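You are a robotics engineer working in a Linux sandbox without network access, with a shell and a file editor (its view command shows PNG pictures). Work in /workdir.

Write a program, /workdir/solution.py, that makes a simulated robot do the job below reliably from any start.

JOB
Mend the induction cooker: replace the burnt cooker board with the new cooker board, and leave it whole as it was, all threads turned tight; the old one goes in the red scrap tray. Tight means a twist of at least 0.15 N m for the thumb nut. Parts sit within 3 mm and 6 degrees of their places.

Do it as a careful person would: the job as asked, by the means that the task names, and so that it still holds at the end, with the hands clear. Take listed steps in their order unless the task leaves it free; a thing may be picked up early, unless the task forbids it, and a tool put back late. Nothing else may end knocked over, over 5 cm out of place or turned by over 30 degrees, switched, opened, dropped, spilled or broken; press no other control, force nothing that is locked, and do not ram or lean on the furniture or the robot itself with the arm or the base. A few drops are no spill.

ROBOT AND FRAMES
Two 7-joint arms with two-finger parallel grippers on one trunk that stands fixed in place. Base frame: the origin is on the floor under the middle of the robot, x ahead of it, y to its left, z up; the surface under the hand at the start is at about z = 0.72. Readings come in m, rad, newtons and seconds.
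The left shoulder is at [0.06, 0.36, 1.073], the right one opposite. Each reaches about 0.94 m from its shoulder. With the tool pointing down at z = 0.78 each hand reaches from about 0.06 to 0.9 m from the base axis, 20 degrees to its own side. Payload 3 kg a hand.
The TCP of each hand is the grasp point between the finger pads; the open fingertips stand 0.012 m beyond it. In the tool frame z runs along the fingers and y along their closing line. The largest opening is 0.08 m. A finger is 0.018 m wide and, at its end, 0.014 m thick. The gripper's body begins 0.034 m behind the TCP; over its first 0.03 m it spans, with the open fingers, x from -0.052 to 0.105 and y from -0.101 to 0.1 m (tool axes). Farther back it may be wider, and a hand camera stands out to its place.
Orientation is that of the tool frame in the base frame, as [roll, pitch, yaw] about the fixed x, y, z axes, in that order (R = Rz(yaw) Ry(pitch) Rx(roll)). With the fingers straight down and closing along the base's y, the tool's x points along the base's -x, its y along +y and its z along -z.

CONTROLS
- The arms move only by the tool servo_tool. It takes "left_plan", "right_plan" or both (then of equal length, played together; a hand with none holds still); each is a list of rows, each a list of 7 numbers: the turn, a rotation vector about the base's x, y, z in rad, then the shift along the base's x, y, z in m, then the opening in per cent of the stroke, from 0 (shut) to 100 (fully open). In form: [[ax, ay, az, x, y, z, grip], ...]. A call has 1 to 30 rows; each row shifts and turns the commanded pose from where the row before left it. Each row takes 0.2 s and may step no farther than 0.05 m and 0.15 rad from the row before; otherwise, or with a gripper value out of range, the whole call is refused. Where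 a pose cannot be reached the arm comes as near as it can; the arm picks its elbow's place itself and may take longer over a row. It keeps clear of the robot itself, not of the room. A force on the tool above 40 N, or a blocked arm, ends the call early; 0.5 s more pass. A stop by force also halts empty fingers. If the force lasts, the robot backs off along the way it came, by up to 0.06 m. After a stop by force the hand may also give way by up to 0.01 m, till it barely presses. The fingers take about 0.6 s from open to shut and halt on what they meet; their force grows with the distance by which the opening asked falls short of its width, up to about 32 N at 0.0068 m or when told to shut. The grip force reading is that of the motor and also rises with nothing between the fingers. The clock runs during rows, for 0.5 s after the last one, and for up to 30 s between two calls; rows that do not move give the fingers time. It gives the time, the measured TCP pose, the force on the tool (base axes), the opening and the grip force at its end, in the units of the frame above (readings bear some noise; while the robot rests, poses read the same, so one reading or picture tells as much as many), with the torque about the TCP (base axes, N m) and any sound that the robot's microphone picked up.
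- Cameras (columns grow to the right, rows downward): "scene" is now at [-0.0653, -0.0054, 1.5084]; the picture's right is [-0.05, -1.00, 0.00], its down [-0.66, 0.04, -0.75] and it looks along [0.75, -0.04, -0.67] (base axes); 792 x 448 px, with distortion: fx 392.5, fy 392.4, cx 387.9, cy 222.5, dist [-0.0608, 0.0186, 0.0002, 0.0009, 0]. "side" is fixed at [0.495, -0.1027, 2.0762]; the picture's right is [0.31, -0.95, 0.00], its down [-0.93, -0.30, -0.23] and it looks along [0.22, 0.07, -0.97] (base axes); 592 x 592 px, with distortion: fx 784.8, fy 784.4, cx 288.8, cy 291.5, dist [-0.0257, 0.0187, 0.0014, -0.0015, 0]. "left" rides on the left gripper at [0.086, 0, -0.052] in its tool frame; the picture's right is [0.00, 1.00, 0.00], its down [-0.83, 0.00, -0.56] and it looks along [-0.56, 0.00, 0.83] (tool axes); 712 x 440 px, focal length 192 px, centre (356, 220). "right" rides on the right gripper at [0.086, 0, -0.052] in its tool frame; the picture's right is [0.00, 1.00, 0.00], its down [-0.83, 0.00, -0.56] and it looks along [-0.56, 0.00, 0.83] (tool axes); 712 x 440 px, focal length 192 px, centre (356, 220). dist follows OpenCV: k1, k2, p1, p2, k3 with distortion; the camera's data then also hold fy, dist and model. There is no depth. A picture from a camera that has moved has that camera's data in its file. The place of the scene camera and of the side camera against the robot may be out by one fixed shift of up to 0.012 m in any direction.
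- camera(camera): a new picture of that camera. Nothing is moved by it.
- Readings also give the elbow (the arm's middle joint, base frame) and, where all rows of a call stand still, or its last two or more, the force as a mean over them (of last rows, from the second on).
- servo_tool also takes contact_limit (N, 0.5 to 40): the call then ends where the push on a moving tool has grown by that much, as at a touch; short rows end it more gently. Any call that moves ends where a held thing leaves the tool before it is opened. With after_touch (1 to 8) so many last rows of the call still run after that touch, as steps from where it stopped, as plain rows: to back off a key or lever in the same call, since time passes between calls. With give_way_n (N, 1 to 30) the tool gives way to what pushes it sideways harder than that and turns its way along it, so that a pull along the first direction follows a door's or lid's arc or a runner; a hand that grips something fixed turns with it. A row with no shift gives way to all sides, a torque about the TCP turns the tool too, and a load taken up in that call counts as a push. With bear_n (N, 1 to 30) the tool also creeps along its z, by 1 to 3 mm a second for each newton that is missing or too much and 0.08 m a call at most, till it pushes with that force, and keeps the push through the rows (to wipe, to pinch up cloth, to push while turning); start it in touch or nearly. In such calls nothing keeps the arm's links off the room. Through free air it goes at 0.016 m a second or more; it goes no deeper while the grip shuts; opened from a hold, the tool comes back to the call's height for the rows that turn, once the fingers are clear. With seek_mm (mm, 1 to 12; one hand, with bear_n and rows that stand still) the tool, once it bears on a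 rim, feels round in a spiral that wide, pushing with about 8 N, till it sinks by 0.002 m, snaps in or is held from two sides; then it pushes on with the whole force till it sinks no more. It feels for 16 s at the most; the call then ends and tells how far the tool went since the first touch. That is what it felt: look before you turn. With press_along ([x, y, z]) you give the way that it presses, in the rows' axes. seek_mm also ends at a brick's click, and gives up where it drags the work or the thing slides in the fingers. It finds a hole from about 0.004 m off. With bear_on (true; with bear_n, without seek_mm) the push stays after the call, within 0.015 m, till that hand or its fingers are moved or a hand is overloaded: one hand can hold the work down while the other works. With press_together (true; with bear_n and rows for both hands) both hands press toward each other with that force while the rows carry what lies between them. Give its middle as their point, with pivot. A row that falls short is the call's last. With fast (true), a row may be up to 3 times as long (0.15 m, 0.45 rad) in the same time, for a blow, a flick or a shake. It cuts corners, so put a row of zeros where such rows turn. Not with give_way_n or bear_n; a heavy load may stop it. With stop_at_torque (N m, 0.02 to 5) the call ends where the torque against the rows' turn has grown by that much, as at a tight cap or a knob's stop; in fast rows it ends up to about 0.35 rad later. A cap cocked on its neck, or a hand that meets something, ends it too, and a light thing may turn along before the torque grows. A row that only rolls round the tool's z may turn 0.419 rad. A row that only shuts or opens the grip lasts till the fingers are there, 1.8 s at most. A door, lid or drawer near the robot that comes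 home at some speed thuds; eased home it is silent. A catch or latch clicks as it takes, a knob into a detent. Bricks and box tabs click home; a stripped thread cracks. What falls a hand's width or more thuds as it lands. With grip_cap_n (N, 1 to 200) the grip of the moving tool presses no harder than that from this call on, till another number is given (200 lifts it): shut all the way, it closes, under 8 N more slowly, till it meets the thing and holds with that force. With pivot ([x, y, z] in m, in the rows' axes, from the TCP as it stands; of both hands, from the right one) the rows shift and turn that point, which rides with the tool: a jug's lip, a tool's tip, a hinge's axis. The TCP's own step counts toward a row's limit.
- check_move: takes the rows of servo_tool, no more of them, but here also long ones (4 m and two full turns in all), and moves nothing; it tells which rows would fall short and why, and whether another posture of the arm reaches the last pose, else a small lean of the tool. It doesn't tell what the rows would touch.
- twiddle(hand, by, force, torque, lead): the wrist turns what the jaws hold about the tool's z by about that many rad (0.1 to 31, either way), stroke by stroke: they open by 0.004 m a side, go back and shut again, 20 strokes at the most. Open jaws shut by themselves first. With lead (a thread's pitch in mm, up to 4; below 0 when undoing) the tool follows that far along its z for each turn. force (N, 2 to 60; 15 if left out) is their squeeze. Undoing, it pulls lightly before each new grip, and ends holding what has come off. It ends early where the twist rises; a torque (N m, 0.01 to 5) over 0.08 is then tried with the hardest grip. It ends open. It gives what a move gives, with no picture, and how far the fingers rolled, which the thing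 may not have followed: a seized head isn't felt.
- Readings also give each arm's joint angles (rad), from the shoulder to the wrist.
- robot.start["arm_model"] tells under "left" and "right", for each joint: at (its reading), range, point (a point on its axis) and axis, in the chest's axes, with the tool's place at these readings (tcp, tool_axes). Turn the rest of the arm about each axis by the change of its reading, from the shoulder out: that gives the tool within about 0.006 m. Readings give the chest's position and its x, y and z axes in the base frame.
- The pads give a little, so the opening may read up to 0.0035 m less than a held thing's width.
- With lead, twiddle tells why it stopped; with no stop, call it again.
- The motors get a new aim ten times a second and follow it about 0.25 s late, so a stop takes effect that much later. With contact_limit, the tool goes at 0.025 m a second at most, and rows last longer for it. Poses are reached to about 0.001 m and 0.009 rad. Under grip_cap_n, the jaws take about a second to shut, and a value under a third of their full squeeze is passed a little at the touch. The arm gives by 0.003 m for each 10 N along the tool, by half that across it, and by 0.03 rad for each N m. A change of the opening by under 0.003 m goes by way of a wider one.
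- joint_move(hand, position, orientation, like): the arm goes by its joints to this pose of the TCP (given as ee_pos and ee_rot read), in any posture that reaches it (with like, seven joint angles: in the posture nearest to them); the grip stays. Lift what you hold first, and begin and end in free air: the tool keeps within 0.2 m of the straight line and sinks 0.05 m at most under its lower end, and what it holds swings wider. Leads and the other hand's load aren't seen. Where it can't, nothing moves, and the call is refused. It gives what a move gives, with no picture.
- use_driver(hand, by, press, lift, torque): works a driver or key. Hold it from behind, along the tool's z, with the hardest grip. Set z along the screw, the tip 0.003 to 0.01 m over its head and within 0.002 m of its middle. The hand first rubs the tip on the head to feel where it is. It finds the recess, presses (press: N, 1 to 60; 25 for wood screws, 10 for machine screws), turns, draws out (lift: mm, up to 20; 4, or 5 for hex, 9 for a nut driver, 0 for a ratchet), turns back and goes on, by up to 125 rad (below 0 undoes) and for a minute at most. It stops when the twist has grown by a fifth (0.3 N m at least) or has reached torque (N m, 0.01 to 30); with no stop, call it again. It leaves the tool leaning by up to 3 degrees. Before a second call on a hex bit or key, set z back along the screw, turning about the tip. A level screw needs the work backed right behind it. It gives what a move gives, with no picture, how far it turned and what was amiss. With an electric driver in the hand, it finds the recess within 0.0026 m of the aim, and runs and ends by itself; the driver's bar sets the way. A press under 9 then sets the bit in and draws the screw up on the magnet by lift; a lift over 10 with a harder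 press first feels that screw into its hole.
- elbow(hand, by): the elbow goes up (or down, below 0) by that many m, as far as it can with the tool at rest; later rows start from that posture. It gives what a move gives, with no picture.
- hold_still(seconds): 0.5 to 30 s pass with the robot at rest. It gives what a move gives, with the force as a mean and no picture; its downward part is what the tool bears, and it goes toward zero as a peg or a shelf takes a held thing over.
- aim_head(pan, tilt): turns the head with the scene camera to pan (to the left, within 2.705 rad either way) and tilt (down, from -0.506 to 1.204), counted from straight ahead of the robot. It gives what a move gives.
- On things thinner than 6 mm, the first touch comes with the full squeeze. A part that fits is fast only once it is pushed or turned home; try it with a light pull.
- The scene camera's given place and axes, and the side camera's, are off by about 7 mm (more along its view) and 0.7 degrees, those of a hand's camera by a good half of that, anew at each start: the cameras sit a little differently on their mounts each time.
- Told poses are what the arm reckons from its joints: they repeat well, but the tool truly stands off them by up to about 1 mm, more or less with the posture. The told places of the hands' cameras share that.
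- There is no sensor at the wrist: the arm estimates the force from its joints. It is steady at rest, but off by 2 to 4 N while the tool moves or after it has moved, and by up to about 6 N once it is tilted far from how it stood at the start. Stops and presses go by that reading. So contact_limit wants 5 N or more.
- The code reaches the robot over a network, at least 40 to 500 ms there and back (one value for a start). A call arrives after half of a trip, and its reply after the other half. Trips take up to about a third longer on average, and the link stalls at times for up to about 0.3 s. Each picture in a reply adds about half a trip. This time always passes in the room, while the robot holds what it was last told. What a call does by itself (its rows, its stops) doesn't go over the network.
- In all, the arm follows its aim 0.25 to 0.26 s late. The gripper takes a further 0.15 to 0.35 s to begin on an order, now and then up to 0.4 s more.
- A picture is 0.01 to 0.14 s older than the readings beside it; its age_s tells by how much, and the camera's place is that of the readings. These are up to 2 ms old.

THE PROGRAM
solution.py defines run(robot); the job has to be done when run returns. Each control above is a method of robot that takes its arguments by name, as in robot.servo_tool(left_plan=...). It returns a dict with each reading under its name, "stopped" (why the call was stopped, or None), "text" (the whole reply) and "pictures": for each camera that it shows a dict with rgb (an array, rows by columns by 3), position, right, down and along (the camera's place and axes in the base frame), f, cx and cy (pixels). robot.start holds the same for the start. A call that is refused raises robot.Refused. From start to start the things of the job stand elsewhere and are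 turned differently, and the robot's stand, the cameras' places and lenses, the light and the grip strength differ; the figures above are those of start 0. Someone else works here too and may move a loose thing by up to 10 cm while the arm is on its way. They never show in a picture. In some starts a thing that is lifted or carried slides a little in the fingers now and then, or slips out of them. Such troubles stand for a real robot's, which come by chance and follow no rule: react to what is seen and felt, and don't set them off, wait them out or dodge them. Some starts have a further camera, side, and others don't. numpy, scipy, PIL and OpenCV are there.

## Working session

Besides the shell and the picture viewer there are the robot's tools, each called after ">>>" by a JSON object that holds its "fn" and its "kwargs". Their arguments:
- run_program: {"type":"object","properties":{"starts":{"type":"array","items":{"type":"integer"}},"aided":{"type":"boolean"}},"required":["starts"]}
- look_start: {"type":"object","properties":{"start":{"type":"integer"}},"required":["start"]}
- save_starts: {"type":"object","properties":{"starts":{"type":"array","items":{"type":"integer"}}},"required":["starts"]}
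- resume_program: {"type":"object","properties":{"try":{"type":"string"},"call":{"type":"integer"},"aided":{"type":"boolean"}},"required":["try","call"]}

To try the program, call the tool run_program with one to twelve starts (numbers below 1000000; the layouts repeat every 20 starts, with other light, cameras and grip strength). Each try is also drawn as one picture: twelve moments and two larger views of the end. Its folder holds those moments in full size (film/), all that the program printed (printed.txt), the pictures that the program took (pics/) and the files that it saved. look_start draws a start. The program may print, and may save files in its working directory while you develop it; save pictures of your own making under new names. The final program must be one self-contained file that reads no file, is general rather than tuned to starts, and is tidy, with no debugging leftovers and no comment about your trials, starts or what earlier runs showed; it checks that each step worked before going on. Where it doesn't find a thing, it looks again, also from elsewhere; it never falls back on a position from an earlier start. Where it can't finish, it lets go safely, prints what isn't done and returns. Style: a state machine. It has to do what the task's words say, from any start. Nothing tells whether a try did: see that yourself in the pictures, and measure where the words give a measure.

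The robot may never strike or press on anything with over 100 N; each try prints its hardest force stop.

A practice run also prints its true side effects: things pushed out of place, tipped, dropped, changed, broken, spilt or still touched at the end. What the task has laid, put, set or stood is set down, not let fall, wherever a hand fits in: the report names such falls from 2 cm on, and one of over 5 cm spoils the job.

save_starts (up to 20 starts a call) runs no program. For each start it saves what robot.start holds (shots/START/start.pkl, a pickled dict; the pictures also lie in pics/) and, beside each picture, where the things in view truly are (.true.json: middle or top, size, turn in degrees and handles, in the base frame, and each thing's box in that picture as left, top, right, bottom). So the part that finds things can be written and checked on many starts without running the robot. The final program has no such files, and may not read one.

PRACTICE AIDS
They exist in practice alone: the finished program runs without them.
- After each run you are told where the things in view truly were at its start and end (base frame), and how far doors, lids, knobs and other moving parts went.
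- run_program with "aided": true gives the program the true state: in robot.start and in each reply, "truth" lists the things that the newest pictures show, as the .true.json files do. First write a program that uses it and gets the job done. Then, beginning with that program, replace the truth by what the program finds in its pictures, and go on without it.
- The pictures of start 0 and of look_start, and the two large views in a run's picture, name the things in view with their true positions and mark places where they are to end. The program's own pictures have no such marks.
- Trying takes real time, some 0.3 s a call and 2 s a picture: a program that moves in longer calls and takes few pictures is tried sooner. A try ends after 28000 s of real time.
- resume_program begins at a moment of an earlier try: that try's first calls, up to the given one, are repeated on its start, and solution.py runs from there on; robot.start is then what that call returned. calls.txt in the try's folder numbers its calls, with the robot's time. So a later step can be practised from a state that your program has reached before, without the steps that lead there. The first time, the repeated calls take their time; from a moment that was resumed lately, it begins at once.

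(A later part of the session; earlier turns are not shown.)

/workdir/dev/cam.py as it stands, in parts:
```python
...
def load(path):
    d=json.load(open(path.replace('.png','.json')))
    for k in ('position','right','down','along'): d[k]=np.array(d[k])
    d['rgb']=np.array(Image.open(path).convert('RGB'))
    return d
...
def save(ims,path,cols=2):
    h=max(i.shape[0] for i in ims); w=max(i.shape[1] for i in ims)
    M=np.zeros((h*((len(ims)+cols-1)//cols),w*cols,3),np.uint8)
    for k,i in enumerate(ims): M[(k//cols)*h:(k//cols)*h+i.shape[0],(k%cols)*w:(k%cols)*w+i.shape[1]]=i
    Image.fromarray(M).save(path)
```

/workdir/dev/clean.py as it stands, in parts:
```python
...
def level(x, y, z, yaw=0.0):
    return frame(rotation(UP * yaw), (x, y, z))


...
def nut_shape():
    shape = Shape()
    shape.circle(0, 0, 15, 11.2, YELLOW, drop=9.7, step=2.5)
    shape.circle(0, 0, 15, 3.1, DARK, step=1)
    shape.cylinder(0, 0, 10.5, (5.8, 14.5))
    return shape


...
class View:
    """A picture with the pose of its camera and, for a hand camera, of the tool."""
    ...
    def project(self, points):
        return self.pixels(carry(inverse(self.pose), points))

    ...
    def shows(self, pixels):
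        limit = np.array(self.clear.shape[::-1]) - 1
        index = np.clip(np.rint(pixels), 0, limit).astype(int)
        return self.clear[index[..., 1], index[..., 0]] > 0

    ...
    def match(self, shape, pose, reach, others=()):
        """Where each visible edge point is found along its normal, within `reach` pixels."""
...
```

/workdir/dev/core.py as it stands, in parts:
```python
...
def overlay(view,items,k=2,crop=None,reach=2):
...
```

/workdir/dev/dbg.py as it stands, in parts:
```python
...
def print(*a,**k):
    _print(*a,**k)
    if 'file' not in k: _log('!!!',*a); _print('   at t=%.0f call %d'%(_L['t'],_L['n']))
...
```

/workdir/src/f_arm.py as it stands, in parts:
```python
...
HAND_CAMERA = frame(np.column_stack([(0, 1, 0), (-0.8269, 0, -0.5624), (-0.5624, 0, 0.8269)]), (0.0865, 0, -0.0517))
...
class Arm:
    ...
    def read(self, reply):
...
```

```bash
cd /workdir; awk '$1>625 && $1<685' runs/013_start13/dbg.txt | cut -c1-190 | head -70; echo;  awk '$1>415 && $1<600' runs/013_start14/dbg.txt | cut -c1-190 | grep -v '   \. .*[0-9]$' | head -70
```

```text
 625.7 #322    . l 1 [627.3, 216.6, 756.6] F [-0.3, -1.6, -0.1] Tz 0.17 w 0.0355
 628.0 #323    . l 8 [627.0, 216.7, 734.5] F [-1.1, -1.3, 0.3] Tz -0.03 w 0.0355
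 629.4 #324    . l 1 [626.9, 216.7, 734.5] F [-1.7, -0.6, 0.3] Tz 0.0 w 0.0207
 631.7 #325    . l 8 [627.2, 216.0, 749.8] F [-0.7, -1.8, -0.4] Tz 0.01 w 0.0207
 631.7 #326   find thumb nut True (627.8 216.3 733.8 y-0.00 t0.00) 0.92 true(626 216 736 y56 t0) 0.0s
 635.5 #327    . l 13 [738.2, 85.7, 800.8] F [-0.3, -2.1, -0.8] Tz 0.03 w 0.0206
 635.5 #327 > line_up left thumb nut  
 635.5 #328   find thumb nut True (739.2 88.0 783.6 y58.32 t0.00) 0.67 true(738 85 786 y114 t0) 0.0s
 635.5 #328   find cooker True (673.8 8.2 719.9 y-1.01 t0.01) 0.90 true(675 8 720 y-1 t0) 0.0s
 636.9 #329    . l 1 [736.8, 84.5, 800.6] F [-0.5, -1.6, -0.4] Tz -0.08 w 0.0206
 638.2 #330    . l 3 [737.3, 84.6, 792.4] F [-1.8, -0.3, -0.1] Tz -0.04 w 0.0206
 638.2 #331   find thumb nut True (738.6 87.8 774.5 y58.26 t0.00) 0.61 true(737 84 778 y114 t0) 0.0s
 638.2 #331   find cooker True (673.9 8.1 720.0 y-0.93 t0.01) 0.84 true(675 8 720 y-1 t0) 0.0s
 639.6 #332    . l 1 [737.2, 82.2, 792.5] F [-0.9, -0.5, 0.4] Tz 0.1 w 0.0206
 639.6 #333   find thumb nut True (739.1 85.8 773.9 y58.25 t0.00) 0.61 true(737 81 778 y114 t0) 0.0s
 639.6 #333   find cooker True (673.9 7.8 720.0 y-0.94 t0.02) 0.82 true(675 8 720 y-1 t0) 0.0s
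 640.9 #334    . l 1 [736.4, 82.3, 794.1] F [0.2, -0.6, 0.2] Tz 0.07 w 0.0206
 640.9 #335   find thumb nut True (738.4 86.1 775.3 y58.26 t0.00) 0.61 true(736 81 779 y114 t0) 0.0s
 640.9 #335   find cooker True (673.9 7.7 720.0 y-0.94 t0.01) 0.83 true(675 8 720 y-1 t0) 0.0s
 640.9 #335 > rest_height left thumb nut 
 645.6 #336    . l 24 [736.3, 82.5, 785.5] F [-0.3, -1.1, -1.0] Tz -0.1 w 0.0206 stopped in row 18 (left hand): the force on the tool changed by as much as was asked; the commanded pose now 
 645.6 #336 < rest_height 0.003043086779837778 true(736 81 779 y114 t0)
 649.1 #337    . l 14 [736.4, 84.3, 785.0] F [-3.4, 4.1, 2.8] Tz -0.06 w 0.0206
 649.1 #337 > comes_free left
 650.3 #338    . l 2 [736.4, 84.2, 785.0] F [1.0, 2.1, -3.3] Tz -0.1 w 0.0206
 651.2 #339    . l 1 [736.4, 84.2, 785.0] F [-0.9, 3.0, 0.4] Tz -0.11 w 0.0206
 651.2 #339 < comes_free False 
 654.8 #340    . l 11 [736.3, 81.8, 785.4] F [0.7, -1.4, 1.0] Tz -0.05 w 0.0286
 654.8 #340 < start_nut State.TIGHTEN_NUT 
 654.8 #340 > tighten_nut
 657.1 #341    . l 4 [738.2, 85.5, 804.9] F [2.0, -0.3, 0.6] Tz 0.12 w 0.0295
 657.1 #341 > centre_on left thumb nut 
 657.1 #342   find cooker True (673.2 7.2 720.0 y-0.88 t0.01) 0.88 true(674 7 720 y-1 t0) 0.0s
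 658.5 #343    . l 1 [737.9, 84.7, 804.9] F [1.2, -0.6, 0.5] Tz 0.12 w 0.0295
 658.5 #343 < centre_on 0.006575521961532882 true(739 85 770 y-114 t0)
 660.4 #344    . l 6 [738.3, 84.5, 787.2] F [-2.3, -0.1, 1.0] Tz -0.05 w 0.0295
 660.4 #344 > centre_on left thumb nut
 660.4 #345   find cooker True (673.1 7.3 720.1 y-0.85 t0.02) 0.77 true(674 7 720 y-1 t0) 0.0s
 660.4 #345 !!! While trying to turn the thumb nuts tight: the thumb nut is not on its stud
 660.4 #345 > let_go
 662.1 #346    . l 1 [738.3, 84.5, 787.3] F [-1.9, -0.5, 0.2] Tz 0.0 w 0.0396
 663.6 #347    . l 4 [737.9, 84.6, 820.3] F [0.4, -0.1, 1.0] Tz 0.03 w 0.0396
 663.6 #347 > tighten_nut
 663.6 #347 < tighten_nut State.START_NUT 
 663.6 #347 > start_nut
 666.6 #348    . l 11 [737.8, 85.4, 840.4] F [-1.2, -1.2, -0.3] Tz -0.14 w 0.0396
 666.6 #349   find thumb nut True (737.7 84.7 770.2 y-0.85 t0.00) 0.79 true(739 85 770 y-114 t0) 0.0s
 666.6 #349 > pick left thumb nut 
 669.0 #350    . l 4 [738.3, 84.2, 813.0] F [-0.6, 0.2, 1.3] Tz -0.04 w 0.0349
 669.0 #351   find thumb nut True (738.5 84.7 769.4 y0.00 t0.00) 0.89 true(739 85 770 y-114 t0) 0.0s
 670.3 #352    . l 1 [738.7, 84.2, 809.2] F [0.1, -0.5, 1.4] Tz -0.01 w 0.0349
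 672.6 #353    . l 8 [738.5, 84.3, 786.0] F [-1.1, -1.1, -0.2] Tz 0.09 w 0.0349
 674.0 #354    . l 1 [738.6, 84.6, 785.9] F [-1.1, 0.0, -0.4] Tz 0.12 w 0.0213
 676.3 #355    . l 8 [737.6, 84.1, 797.7] F [-1.3, -4.0, -9.5] Tz -0.12 w 0.0213
 676.3 #356   find thumb nut True (737.2 84.8 781.4 y-0.05 t0.00) 0.95 true(738 85 781 y-115 t3) 0.0s
 679.0 #357    . l 8 [738.3, 84.8, 797.2] F [-1.5, -1.3, -7.3] Tz 0.06 w 0.0213
 679.0 #357 > line_up left thumb nut  
 679.0 #358   find thumb nut True (738.4 85.5 780.6 y57.90 t0.00) 0.64 true(739 85 781 y-57 t3) 0.0s
 679.0 #358   find cooker False (673.1 7.3 720.1 y-0.85 t0.00) 0.04 true(675 8 719 y0 t3) 0.2s
 679.0 #358 !!! While trying to put the thumb nuts back: the cooker is not where it was
 679.0 #358 > let_go
 681.8 #359    . l 8 [738.6, 84.0, 798.0] F [-0.2, 0.4, -8.1] Tz 0.03 w 0.0211
 681.8 #359 > rest_height left thumb nut 

 415.3 #201    . l 22 [626.3, 215.8, 736.6] F [0.7, -0.9, 0.2] Tz -0.02 w 0.0207 stopped in row 19 (left hand): the force on the tool changed by as much as was asked; the commanded pose now 
 415.3 #201 < rest_height -0.0011847381269284307 true(627 216 789 y57 t1)
 418.3 #204   find thumb nut True (628.2 215.9 718.7 y0.29 t0.00) 1.00 true(627 216 720 y57 t0) 0.0s
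 418.3 #204 < undo_nut State.LIFT_COIL 
 418.3 #204 > lift_coil
 418.3 #204 > free_spot left coil  
 421.4 #206 < free_spot [0.624 0.388] true(689 8 758 y-1 t0)
 424.8 #208   find coil True (689.4 7.3 757.8 y-0.57 t0.13) 0.82 true(689 8 758 y-1 t0) 0.0s
 424.8 #208 > pick left coil 
 427.0 #210   find coil True (689.2 7.3 758.2 y-0.69 t0.14) 0.74 true(689 8 758 y-1 t0) 0.0s
 434.3 #215   find coil True (689.2 7.4 772.4 y-0.65 t0.00) 0.72 true(689 8 772 y-1 t0) 0.2s
 434.3 #215 > set_down left coil 
 439.0 #217   find coil True (623.6 388.2 784.1 y-0.24 t0.00) 0.66 true(623 388 783 y0 t0) 0.2s
 445.4 #219    . l 20 [623.3, 388.3, 752.4] F [1.2, -1.2, -1.8] Tz 0.02 w 0.0257 stopped in row 20 (left hand): the force on the tool changed by as much as was asked; the commanded pose now 
 445.4 #219 !!! While trying to lift out the coil: the hand met something on its way down
 445.4 #219 > let_go
 450.4 #220 > rest_height left coil 
 460.1 #222    . l 14 [688.4, 7.6, 780.0] F [-1.0, 0.3, 3.2] Tz -0.02 w 0.0256 stopped in row 11 (left hand): the force on the tool changed by as much as was asked; the commanded pose now li
 460.1 #222 < rest_height 0.0004589554814827812 true(623 388 783 y0 t0)
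 463.3 #224 > lift_coil
 463.3 #224 > free_spot left coil  
 466.2 #226 < free_spot [0.624 0.382] true(689 8 758 y0 t0)
 470.4 #228   find coil True (688.9 7.6 757.7 y-0.49 t0.00) 0.81 true(689 8 758 y0 t0) 0.0s
 470.4 #228 > pick left coil 
 473.2 #230   find coil True (688.7 7.6 758.0 y-0.48 t0.00) 0.75 true(689 8 758 y0 t0) 0.0s
 480.5 #235   find coil True (688.7 7.6 773.1 y-0.27 t0.00) 0.75 true(688 8 773 y0 t0) 0.1s
 480.5 #235 > set_down left coil 
 485.0 #237   find coil True (624.8 383.3 784.3 y0.12 t0.00) 0.65 true(624 383 784 y0 t0) 0.2s
 491.4 #239    . l 20 [624.7, 382.3, 752.9] F [-0.5, -0.7, -0.9] Tz -0.18 w 0.0257 stopped in row 20 (left hand): the force on the tool changed by as much as was asked; the commanded pose no
 491.4 #239 !!! While trying to lift out the coil: the hand met something on its way down
 491.4 #239 > let_go
 496.3 #240 > rest_height left coil 
 500.8 #241    . l 30 [688.4, 8.8, 795.1] F [0.8, -0.4, -2.9] Tz -0.02 w 0.0255 stopped in row 19 (left hand): the force on the tool changed by as much as was asked; the commanded pose now l
 500.8 #241 < rest_height 0.015782839090803025 true(624 383 784 y0 t0)
 503.6 #243 > lift_coil
 503.6 #243 > free_spot left coil  
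 506.6 #245 < free_spot [0.624 0.38 ] true(690 7 758 y0 t0)
 510.0 #247   find coil True (689.9 6.9 758.0 y-0.61 t0.02) 0.78 true(690 7 758 y0 t0) 2.8s
 510.0 #247 > pick left coil 
 514.9 #249   find coil True (689.8 6.9 758.2 y-0.59 t0.15) 0.74 true(690 7 758 y0 t0) 0.0s
 522.4 #254   find coil True (689.3 7.5 773.4 y-0.62 t0.00) 0.75 true(689 8 773 y-1 t0) 0.0s
 522.4 #254 > set_down left coil 
 526.9 #256   find coil True (624.1 380.3 783.8 y0.25 t0.00) 0.66 true(624 380 783 y0 t0) 0.2s
 533.2 #258 > rest_height left coil 
 536.7 #259    . l 17 [623.3, 380.2, 741.0] F [0.9, -0.2, -1.6] Tz -0.1 w 0.0256 stopped in row 14 (left hand): the force on the tool changed by as much as was asked; the commanded pose now 
 536.7 #259 < rest_height -0.0003138595039879899 true(624 380 783 y0 t0)
 540.0 #262   find coil True (624.4 380.2 719.5 y0.03 t0.00) 0.82 true(624 380 720 y0 t0) 0.0s
 540.0 #262 < lift_coil State.SCRAP_BOARD 
 540.0 #262 > scrap_board
 542.7 #264   find tray True (841.7 310.1 720.2 y-150.41 t0.06) 0.81 true(842 311 720 y30 t0) 0.4s
 546.5 #266   find burnt board True (747.9 6.6 730.1 y-0.67 t0.29) 0.79 true(748 7 730 y-1 t0) 0.0s
 546.5 #266 > pick left burnt board 
 550.6 #268   find burnt board True (748.5 6.9 730.6 y-0.59 t0.18) 0.76 true(748 7 730 y-1 t0) 0.0s
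 558.3 #273   find burnt board True (748.2 6.8 745.5 y-0.39 t0.67) 0.60 true(747 7 745 y-1 t0) 0.2s
 561.1 #274    . l 17 [767.3, 66.1, 806.1] F [0.1, 0.4, 0.8] Tz -0.07 w 0.0 stopped in row 8 (left hand): the held thing left the tool; the commanded pose is now the measured one
 561.1 #274 !!! While trying to put the burnt board in the tray: stopped in row 8 (left hand): the held thing left the tool
 561.1 #274 > let_go
 563.9 #276 > scrap_board
 566.8 #278   find tray True (842.4 310.4 719.2 y-150.37 t0.01) 1.00 true(842 311 720 y30 t0) 0.0s
 570.0 #280   find burnt board True (747.3 6.3 730.0 y-0.73 t0.23) 0.79 true(747 7 730 y-1 t0) 0.8s
 570.0 #280 > pick left burnt board 
 575.0 #282   find burnt board True (747.8 6.8 730.6 y-0.66 t0.16) 0.76 true(747 7 730 y-1 t0) 0.0s
 582.6 #287   find burnt board True (748.0 7.2 746.7 y-0.35 t0.77) 0.63 true(747 7 745 y-1 t0) 0.2s
 587.1 #289   find burnt board True (842.2 309.6 783.7 y29.66 t0.00) 0.73 true(841 309 781 y29 t1) 0.0s
 587.1 #289   find tray True (843.4 311.3 719.3 y-150.31 t0.02) 0.70 true(842 311 720 y30 t0) 0.8s
 587.1 #289 > set_down left burnt board 
 589.4 #291   find burnt board True (842.9 310.2 783.8 y29.34 t0.00) 0.72 true(842 310 781 y29 t1) 0.0s
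 595.0 #293 > rest_height left burnt board 
 598.2 #294    . l 16 [843.3, 309.7, 745.3] F [-0.4, -1.1, 2.3] Tz 0.01 w 0.0396 stopped in row 12 (left hand): the force on the tool changed by as much as was asked; the commanded pose now 
 598.2 #294 < rest_height 0.0013123435820245888 true(842 310 781 y29 t1)
```

```bash
cd /workdir; cat dev/core.py dev/mont.py; ls runs/013_start4/pics | sed -n 1,200p | grep png | tr '\n' ' '; ls runs/013_start13/pics | grep png | tr '\n' ' ' | cut -c1-1500
```

```text
import pickle, json, sys, glob, os
sys.path.insert(0,'/workdir/dev')
for f in sorted(glob.glob('/workdir/src/*.py')): exec(open(f).read())
from PIL import Image
import cam as C
np.set_printoptions(linewidth=200,suppress=True)
K=frame(Rotation.from_matrix(np.array([[0,1,0],[-0.8269,0,-0.5624],[-0.5624,0,0.8269]]).T).as_matrix(),(0.0865,0,-0.0517))
def overlay(view,items,k=2,crop=None,reach=2):
    im=cv2.resize(np.uint8(np.clip(view.rgb*1.2,0,255)),None,fx=k,fy=k,interpolation=cv2.INTER_CUBIC)
    cs,_=cv2.findContours(cv2.resize(view.clear,None,fx=k,fy=k,interpolation=cv2.INTER_NEAREST),cv2.RETR_LIST,cv2.CHAIN_APPROX_NONE); cv2.drawContours(im,cs,-1,(255,255,0),1)
    for i,(shape,pose) in enumerate(items):
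        pts,found,normal,w=view.match(shape,pose,reach,items[:i]+items[i+1:])
        px=view.project(carry(pose,pts)); e=((px-found)*normal).sum(1)
        for p,ee,ww in zip(px,e,w):
            col=(0,255,0) if abs(ee)<0.7 and ww>.3 else (255,0,255) if ww>.3 else (255,0,0)
            cv2.circle(im,tuple(np.int32(((p+.5)*k-.5)*16)),16,col,-1,cv2.LINE_AA,4)
    if crop: im=im[int(crop[1]*k):int(crop[3]*k),int(crop[0]*k):int(crop[2]*k)]
    return im
def logs(s,run='011'): return pickle.load(open(f'/workdir/runs/{run}_start{s}/log.pkl','rb'))
def tr(L,name):
    for e in L[::-1]:
        for t in e['truth']:
            if t['name']==name: return t
def ps(P): return '(%.1f %.1f %.1f | yaw %.2f tilt %.2f)'%(*(P[:3,3]*1e3),math.degrees(heading(P)),math.degrees(tilt(P)))
import sys
from PIL import Image, ImageDraw
# usage: mont.py out cols scale crop(l,t,r,b or -) files...
out,cols,sc,crop=sys.argv[1],int(sys.argv[2]),float(sys.argv[3]),sys.argv[4]
ims=[]
for f in sys.argv[5:]:
    im=Image.open(f).convert('RGB')
    if crop!='-': im=im.crop(tuple(map(int,crop.split(','))))
    im=im.resize((int(im.width*sc),int(im.height*sc)),Image.LANCZOS)
    ImageDraw.Draw(im).text((3,3),'/'.join(f.split('/')[-3::2]),fill=(255,255,0))
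    ims.append(im)
w=max(i.width for i in ims);h=max(i.height for i in ims)
M=Image.new('RGB',(cols*w,((len(ims)+cols-1)//cols)*h))
for k,i in enumerate(ims): M.paste(i,((k%cols)*w,(k//cols)*h))
M.save(out)
000_left.png 000_right.png 000_scene.png 000_side.png 005_right.png 008_right.png 010_right.png 013_right.png 015_right.png 018_right.png 019_right.png 022_right.png 033_right.png 035_right.png 038_right.png 041_right.png 044_right.png 056_right.png 072_right.png 089_right.png 095_right.png 101_right.png 104_right.png 106_right.png 108_right.png 111_right.png 113_right.png 115_right.png 118_right.png 120_right.png 122_right.png 125_right.png 127_right.png 132_right.png 134_right.png 136_right.png 138_right.png 141_right.png 143_right.png 145_right.png 147_right.png 150_right.png 152_right.png 154_right.png 156_right.png 159_right.png 161_right.png 163_right.png 165_right.png 168_right.png 170_right.png 172_right.png 174_right.png 177_right.png 180_right.png 182_right.png 184_right.png 187_right.png 189_right.png 191_right.png 197_right.png 000_left.png 000_right.png 000_scene.png 000_side.png 005_right.png 007_right.png 010_right.png 012_right.png 015_right.png 017_right.png 018_right.png 021_right.png 030_right.png 033_right.png 036_right.png 038_right.png 042_right.png 053_right.png 069_right.png 087_right.png 093_right.png 095_right.png 102_right.png 105_right.png 107_right.png 109_right.png 113_right.png 123_right.png 137_right.png 153_right.png 158_right.png 161_right.png 167_right.png 171_left.png 173_left.png 175_left.png 178_left.png 180_left.png 181_left.png 183_left.png 185_left.png 188_left.png 191_left.png 200_left.png 213_left.png 229_left.png 234_left.png 236_left.png 243_left.png 245_left.png 247_left.png 249_left.png 255_left.png 257_left.png 263_left.png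 266_left.png 268_left.png 270_left.png 275_left.png 277_left.png 279_left.png 286_left.png 289_right.png 291_right.png 293_right.png 295_right.png 298_right.png 303_right.png 305_right.png 311_right.png 314_right.png 316_right.png 318_right.png 323_right.png 325_right.png 328_right.png 330_right.png 336_right.png 339_left.png 341_left.png 343_left.png 348_left.png 351_left.png 354_left.png 356_left.png 358_left.png 363_left.png 365_left.png 367_left.png 372_left.png 375_left.png 378_left.png 380_left.png 382_left.png 389_left.png 392_left.png 396_left.png 399_left.png 404_left.png 406_left.png 412_left.png 414_left.png 419_left.png 421_left.png 428_left.png 430_left.png 435_left.png 437_left.png 443_left.png 445_left.png 451_left.png 453_left.p
```

```bash
cd /workdir; sed -n 1,12p runs/013_start4/calls.txt; sed -n 1,25p dev/cam.py; cat >> dev/core.py <<'E'
class Run:
    def __init__(s,name):
        s.d='/workdir/runs/'+name; s.recs=pickle.load(open(s.d+'/views.pkl','rb'))
        calls=[int(l.split()[0]) for l in open(s.d+'/calls.txt') if l[0].isdigit() and 'camera' in l]
        files=[f for f in sorted(glob.glob(s.d+'/pics/*.png'),key=lambda f:int(os.path.basename(f).split('_')[0])) if not os.path.basename(f).startswith('000')]
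        s.files=dict(zip(calls,files))
    def pic(s,n):
        f=s.files[n]; p=json.load(open(f[:-4]+'.json')); p['rgb']=np.array(Image.open(f).convert('RGB')); return p
    def view(s,n):
        r=min(s.recs,key=lambda r:(s.files[r['n']][-8:]!=s.files[n][-8:],abs(r['n']-n)))
        return View(s.pic(n),r['mount'],HAND_CAMERA,r['w'])
    def rec(s,n,part): return [r for r in s.recs if r['n']==n and r['part']==part][-1]
E
python - <<'E'
exec(open('dev/core.py').read())
R=Run('013_start13'); print(R.files[331]); print(json.load(open(R.files[331][:-4]+'.json')).keys())
ims=[]
for n in (326,328,331,342,345,351):
    v=R.view(n)
    ims.append(cv2.resize(np.uint8(np.clip(v.rgb*1.3,0,255))[130:270,276:436],None,fx=3,fy=3,interpolation=cv2.INTER_CUBIC))
Image.fromarray(np.vstack([np.hstack(ims[:3]),np.hstack(ims[3:])])).save('dev/a.png')
R=Run('013_start4')
ims=[np.uint8(np.clip(R.view(n).rgb*1.2,0,255)) for n in (79,81,93,95)]
Image.fromarray(np.vstack([np.hstack(ims[:2]),np.hstack(ims[2:])])).save('dev/b.png')
E
```

```text
1 1.9 s servo_tool
2 3.8 s servo_tool
3 7.3 s servo_tool
4 7.8 s camera
5 12.4 s servo_tool
6 12.9 s camera
7 15.9 s servo_tool
8 16.5 s camera
9 19.5 s servo_tool
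10 20.1 s camera
11 23.3 s servo_tool
12 23.9 s camera
import json, numpy as np, cv2
from PIL import Image
def load(path):
    d=json.load(open(path.replace('.png','.json')))
    for k in ('position','right','down','along'): d[k]=np.array(d[k])
    d['rgb']=np.array(Image.open(path).convert('RGB'))
    return d
def proj(c,P):
    P=np.asarray(P,float)-c['position']
    z=P@c['along']; x=P@c['right']/z; y=P@c['down']/z
    if 'dist' in c:
        k1,k2,p1,p2,k3=c['dist']; r2=x*x+y*y; s=1+k1*r2+k2*r2*r2+k3*r2**3
        x,y=x*s+2*p1*x*y+p2*(r2+2*x*x), y*s+p1*(r2+2*y*y)+2*p2*x*y
    return np.stack([c['cx']+c['f']*x,c['cy']+c.get('fy',c['f'])*y],-1)
def ray(c,u,v):
    return c['along']+c['right']*(u-c['cx'])/c['f']+c['down']*(v-c['cy'])/c['f']
def onplane(c,u,v,z):
    d=ray(c,u,v); return c['position']+d*(z-c['position'][2])/d[2]
def tri(obs):
    A=np.zeros((3,3));b=np.zeros(3)
    for c,u,v in obs:
        d=ray(c,u,v);d/=np.linalg.norm(d);M=np.eye(3)-np.outer(d,d);A+=M;b+=M@c['position']
    return np.linalg.solve(A,b)
def ortho(c,x0,y0,z,half,res,grid=0.01):
    """top view: up=+x, left=+y"""
/workdir/runs/013_start13/pics/378_left.png
dict_keys(['position', 'right', 'down', 'along', 'f', 'cx', 'cy', 'age_s'])
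```

View /workdir/dev/a.png

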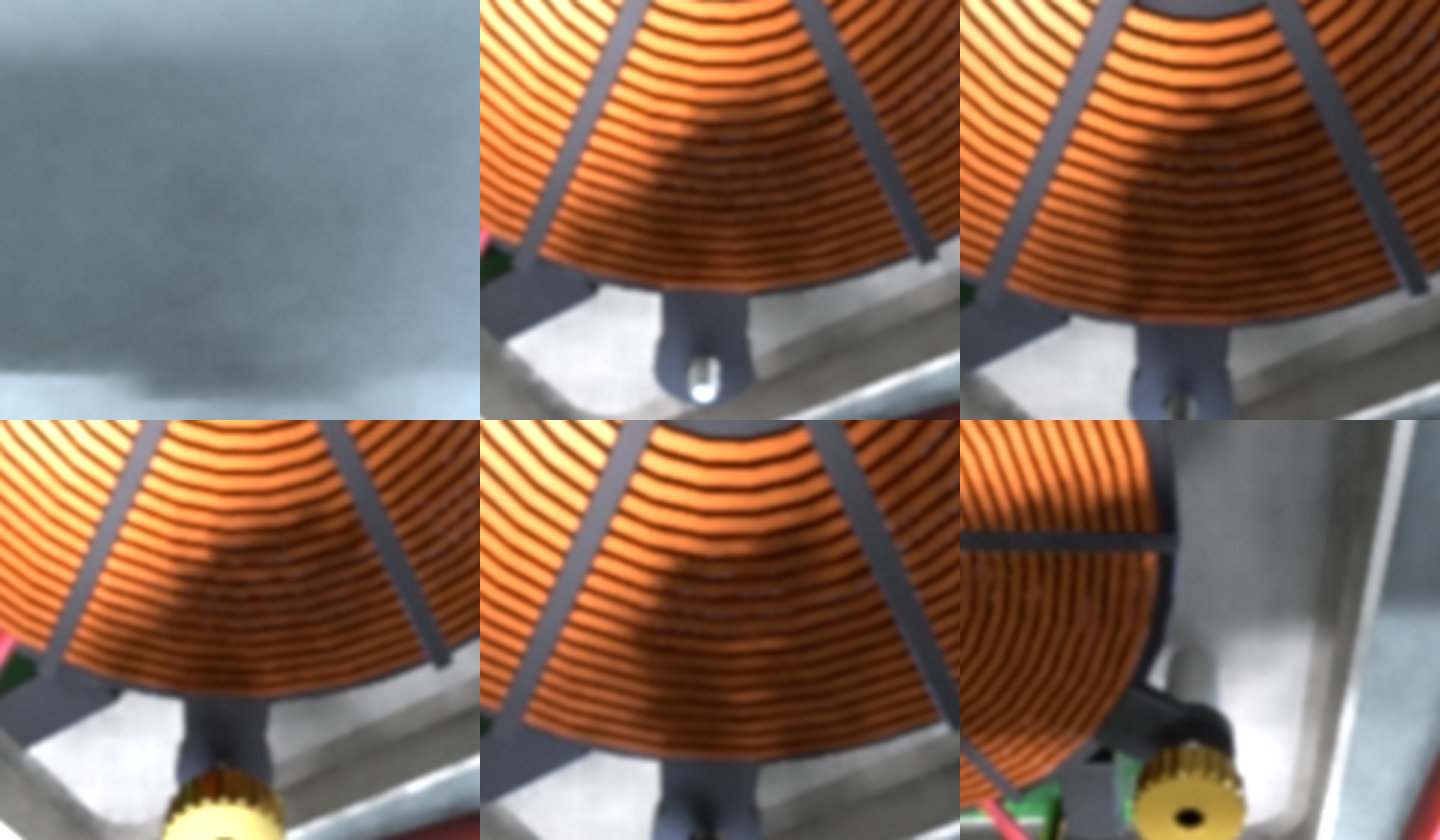

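View /workdir/dev/b.png

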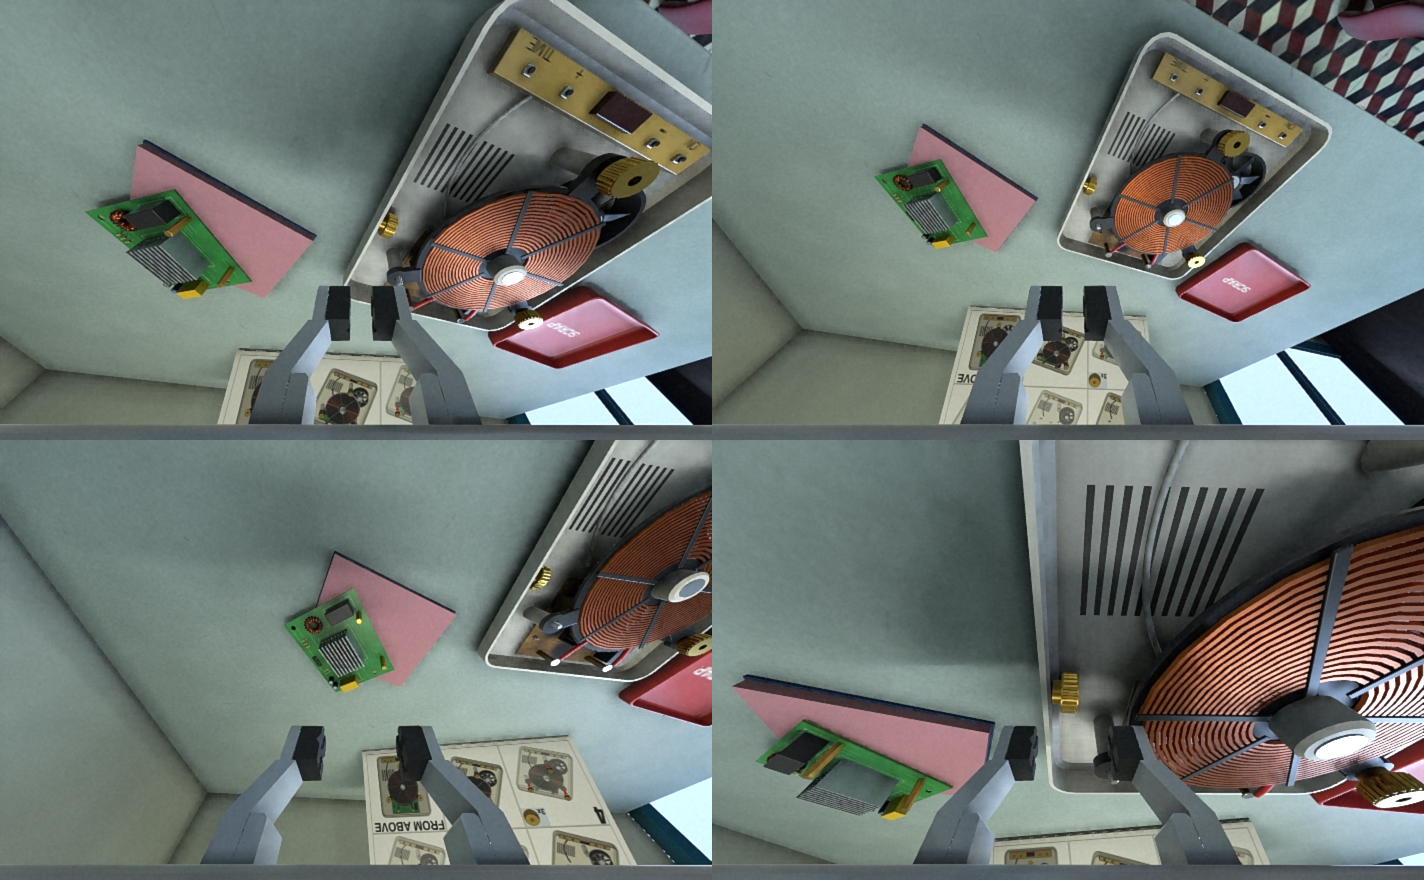

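```bash
cd /workdir; python - <<'E'
exec(open('dev/core.py').read())
R=Run('013_start13'); ims=[]; sh=nut_shape()
for n in (326,328,331,342,345,351):
    v=R.view(n); r=[r for r in R.recs if r['n']==n and r['part']=='thumb nut']
    P=r[0]['pose'] if r else level(.7385,.0847,.7695)
    ims.append(overlay(v,[(sh,P)],5,(310,255,402,345)))
Image.fromarray(np.vstack([np.hstack(ims[:3]),np.hstack(ims[3:])])).save('dev/a.png')
E
```

```text
(no output)
```

View /workdir/dev/a.png

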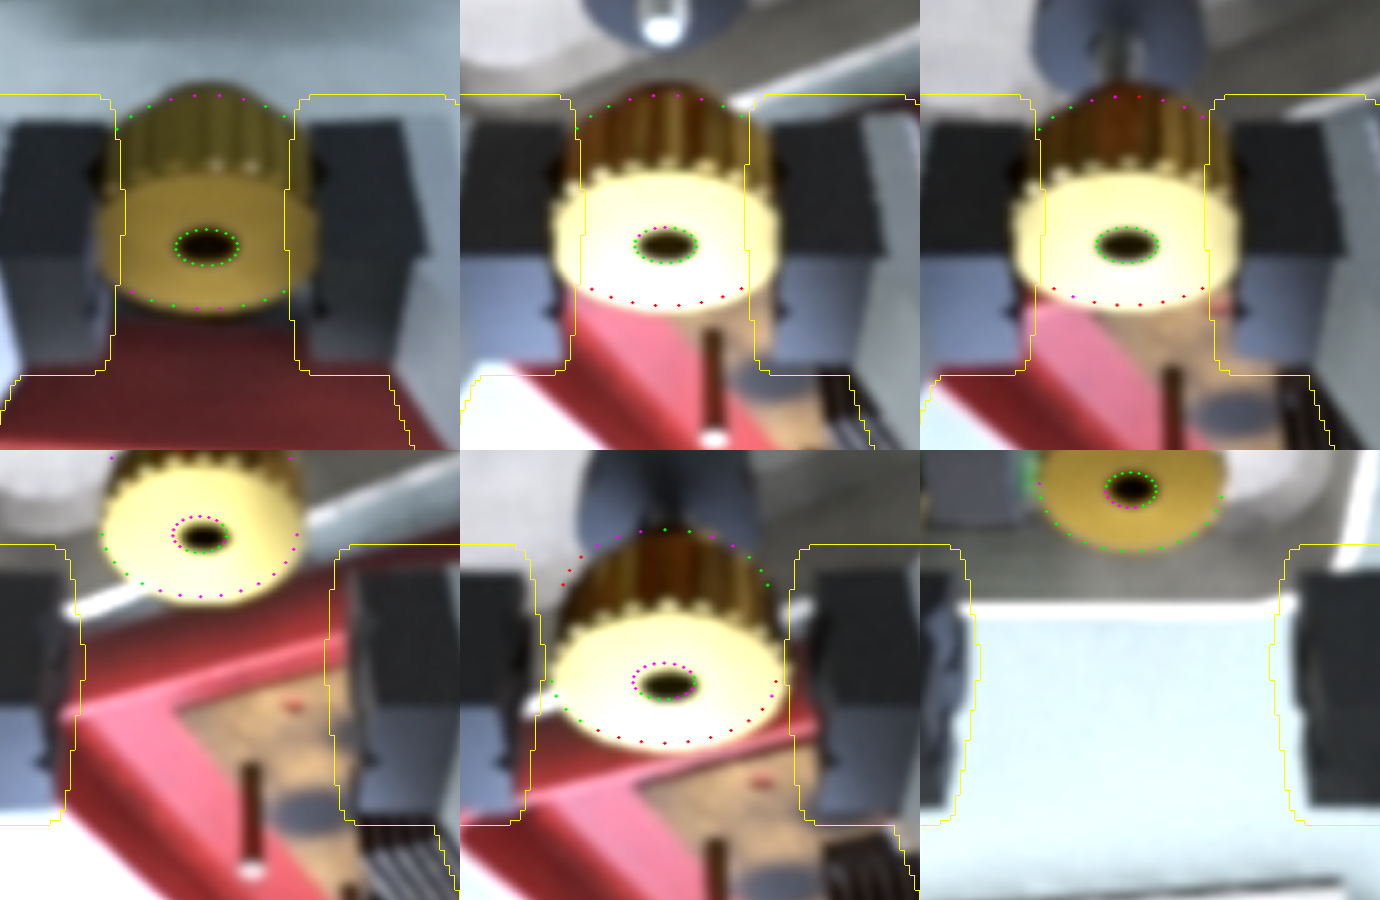

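```bash
cd /workdir; python - <<'E'
import re,glob,numpy as np
for f in sorted(glob.glob('runs/01[23]_start*/dbg.txt')):
    tcp=None; prev=None
    for l in open(f):
        m=re.match(r'\s*([\d.]+) #(\d+)\s+\. (\w) \d+ \[(.*?)\] .* w (\S+)',l)
        if m:
            tcp=np.array(eval(m[4])); w=float(m[5])
            if prev and abs(w-prev[3])>0.003: prev=None
            continue
        m=re.match(r'\s*([\d.]+) #(\d+)\s+find (thumb nut|coil|burnt board|new board) \w+ \((\S+) (\S+) (\S+) y(\S+) t(\S+)\) (\S+) true\((\S+) (\S+) (\S+) y(\S+) t(\S+)\)',l)
        if m:
            gw={'thumb nut':.021,'coil':.0255}.get(m[3],.0397)
            if abs(w-gw)>0.0015: continue
            t=np.array([float(m[i]) for i in (10,11,12)]); d=t-tcp
            cur=(m[3],d,int(m[14]),w,m[2])
            if prev and prev[0]==cur[0] and (abs(d[2]-prev[1][2])>2 or abs(np.hypot(*d[:2])-np.hypot(*prev[1][:2]))>1.8 or abs(cur[2]-prev[2])>1):
                print(f[5:17],m[3],'#',prev[4],prev[1].round(1),'t',prev[2],'-> #',m[2],d.round(1),'t',cur[2],'seen t',m[8],m[9])
            prev=cur
E
```

```text
012_start0/d thumb nut # 128 [  0.2   0.3 -15.9] t 0 -> # 130 [  0.2   0.2 -19.4] t 1 seen t 0.00 0.84
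012_start1/d new board # 254 [  0.7  -0.5 -27. ] t 5 -> # 256 [ -0.3   0.4 -21.5] t 0 seen t 0.00 0.71
012_start12/ coil # 285 [ -0.2   0.6 -21.2] t 0 -> # 287 [  0.    0.1 -23.9] t 1 seen t 0.75 0.77
012_start7/d new board # 261 [  0.4   1.2 -30.7] t 7 -> # 263 [  0.1  -0.3 -21.7] t 0 seen t 0.00 0.66
012_start7/d coil # 335 [  0.1   0.1 -21.1] t 0 -> # 337 [ -1.2  -1.  -23.4] t 1 seen t 0.00 0.76
013_start11/ thumb nut # 310 [ -1.5  -0.2 -15.5] t 0 -> # 312 [ -0.2  -0.9 -18.8] t 1 seen t 0.00 0.85
013_start13/ coil # 303 [  0.6   0.7 -21. ] t 0 -> # 305 [  0.7   0.9 -27.2] t 0 seen t 0.00 0.75
013_start13/ thumb nut # 401 [  0.6   0.3 -17.5] t 2 -> # 403 [  0.4   0.1 -18. ] t 4 seen t 0.00 0.64
013_start6/d coil # 215 [ -1.   -0.1 -20.8] t 0 -> # 217 [ -0.5   0.8 -22.9] t 0 seen t 0.00 0.73
013_start6/d new board # 256 [  0.5  -1.  -27.2] t 6 -> # 258 [  0.1  -0.4 -20.4] t 0 seen t 0.00 0.72
```

```bash
cd /workdir; python - <<'E'
exec(open('dev/core.py').read())
t=json.load(open(glob.glob('shots/0/**/000_right.true.json',recursive=True)[0]))
for e in (t if isinstance(t,list) else t['things']):
    if 'nut' in e['name'] or 'coil' in e['name']: print(e)
R=Run('013_start4'); ims=[]
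ns=sorted({r['n'] for r in R.recs if r['n']>=79})
P=np.array([.701,-.099,.738])
out=[]
for n in ns:
    v=R.view(n); px=v.project(P); d=np.linalg.norm(v.pose[:3,3]-P)
    if v.shows(px) and d<0.2: out.append((d,n,px))
for d,n,px in sorted(out)[:8]:
    v=R.view(n); h=int(192*0.022/d*1.3)
    c=cv2.getRectSubPix(np.uint8(np.clip(v.rgb*1.2,0,255)),(2*h,2*h),tuple(map(float,px)))
    c=cv2.resize(c,(340,340),interpolation=cv2.INTER_CUBIC); cv2.putText(c,str(n),(5,20),0,.7,(255,0,0),2); ims.append(c)
while len(ims)<8: ims.append(ims[0]*0)
Image.fromarray(np.vstack([np.hstack(ims[:4]),np.hstack(ims[4:])])).save('dev/a.png')
R=Run('013_start14')
Image.fromarray(np.hstack([np.uint8(R.view(n).rgb) for n in (237,262)])).save('dev/b.png')
E
```

```text
{'name': 'heating coil', 'centre': [0.757, 0.01, 0.769], 'size': [0.18, 0.209, 0.021], 'yaw': -90.0, 'tilt': 0, 'foot_top_z': [0.758, 0.779], 'box': [447, 186, 542, 268]}
{'name': 'thumb nut', 'centre': [0.808, -0.069, 0.772], 'size': [0.022, 0.021, 0.014], 'yaw': -90.0, 'tilt': 0, 'foot_top_z': [0.764, 0.779], 'box': [449, 251, 462, 262]}
{'name': 'thumb nut', 'centre': [0.808, 0.089, 0.772], 'size': [0.022, 0.021, 0.014], 'yaw': -90.0, 'tilt': 0, 'foot_top_z': [0.764, 0.779], 'box': [522, 251, 537, 262]}
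{'name': 'thumb nut', 'centre': [0.663, 0.01, 0.772], 'size': [0.022, 0.021, 0.014], 'yaw': -90.0, 'tilt': 0, 'foot_top_z': [0.764, 0.779], 'box': [517, 188, 536, 203]}
```

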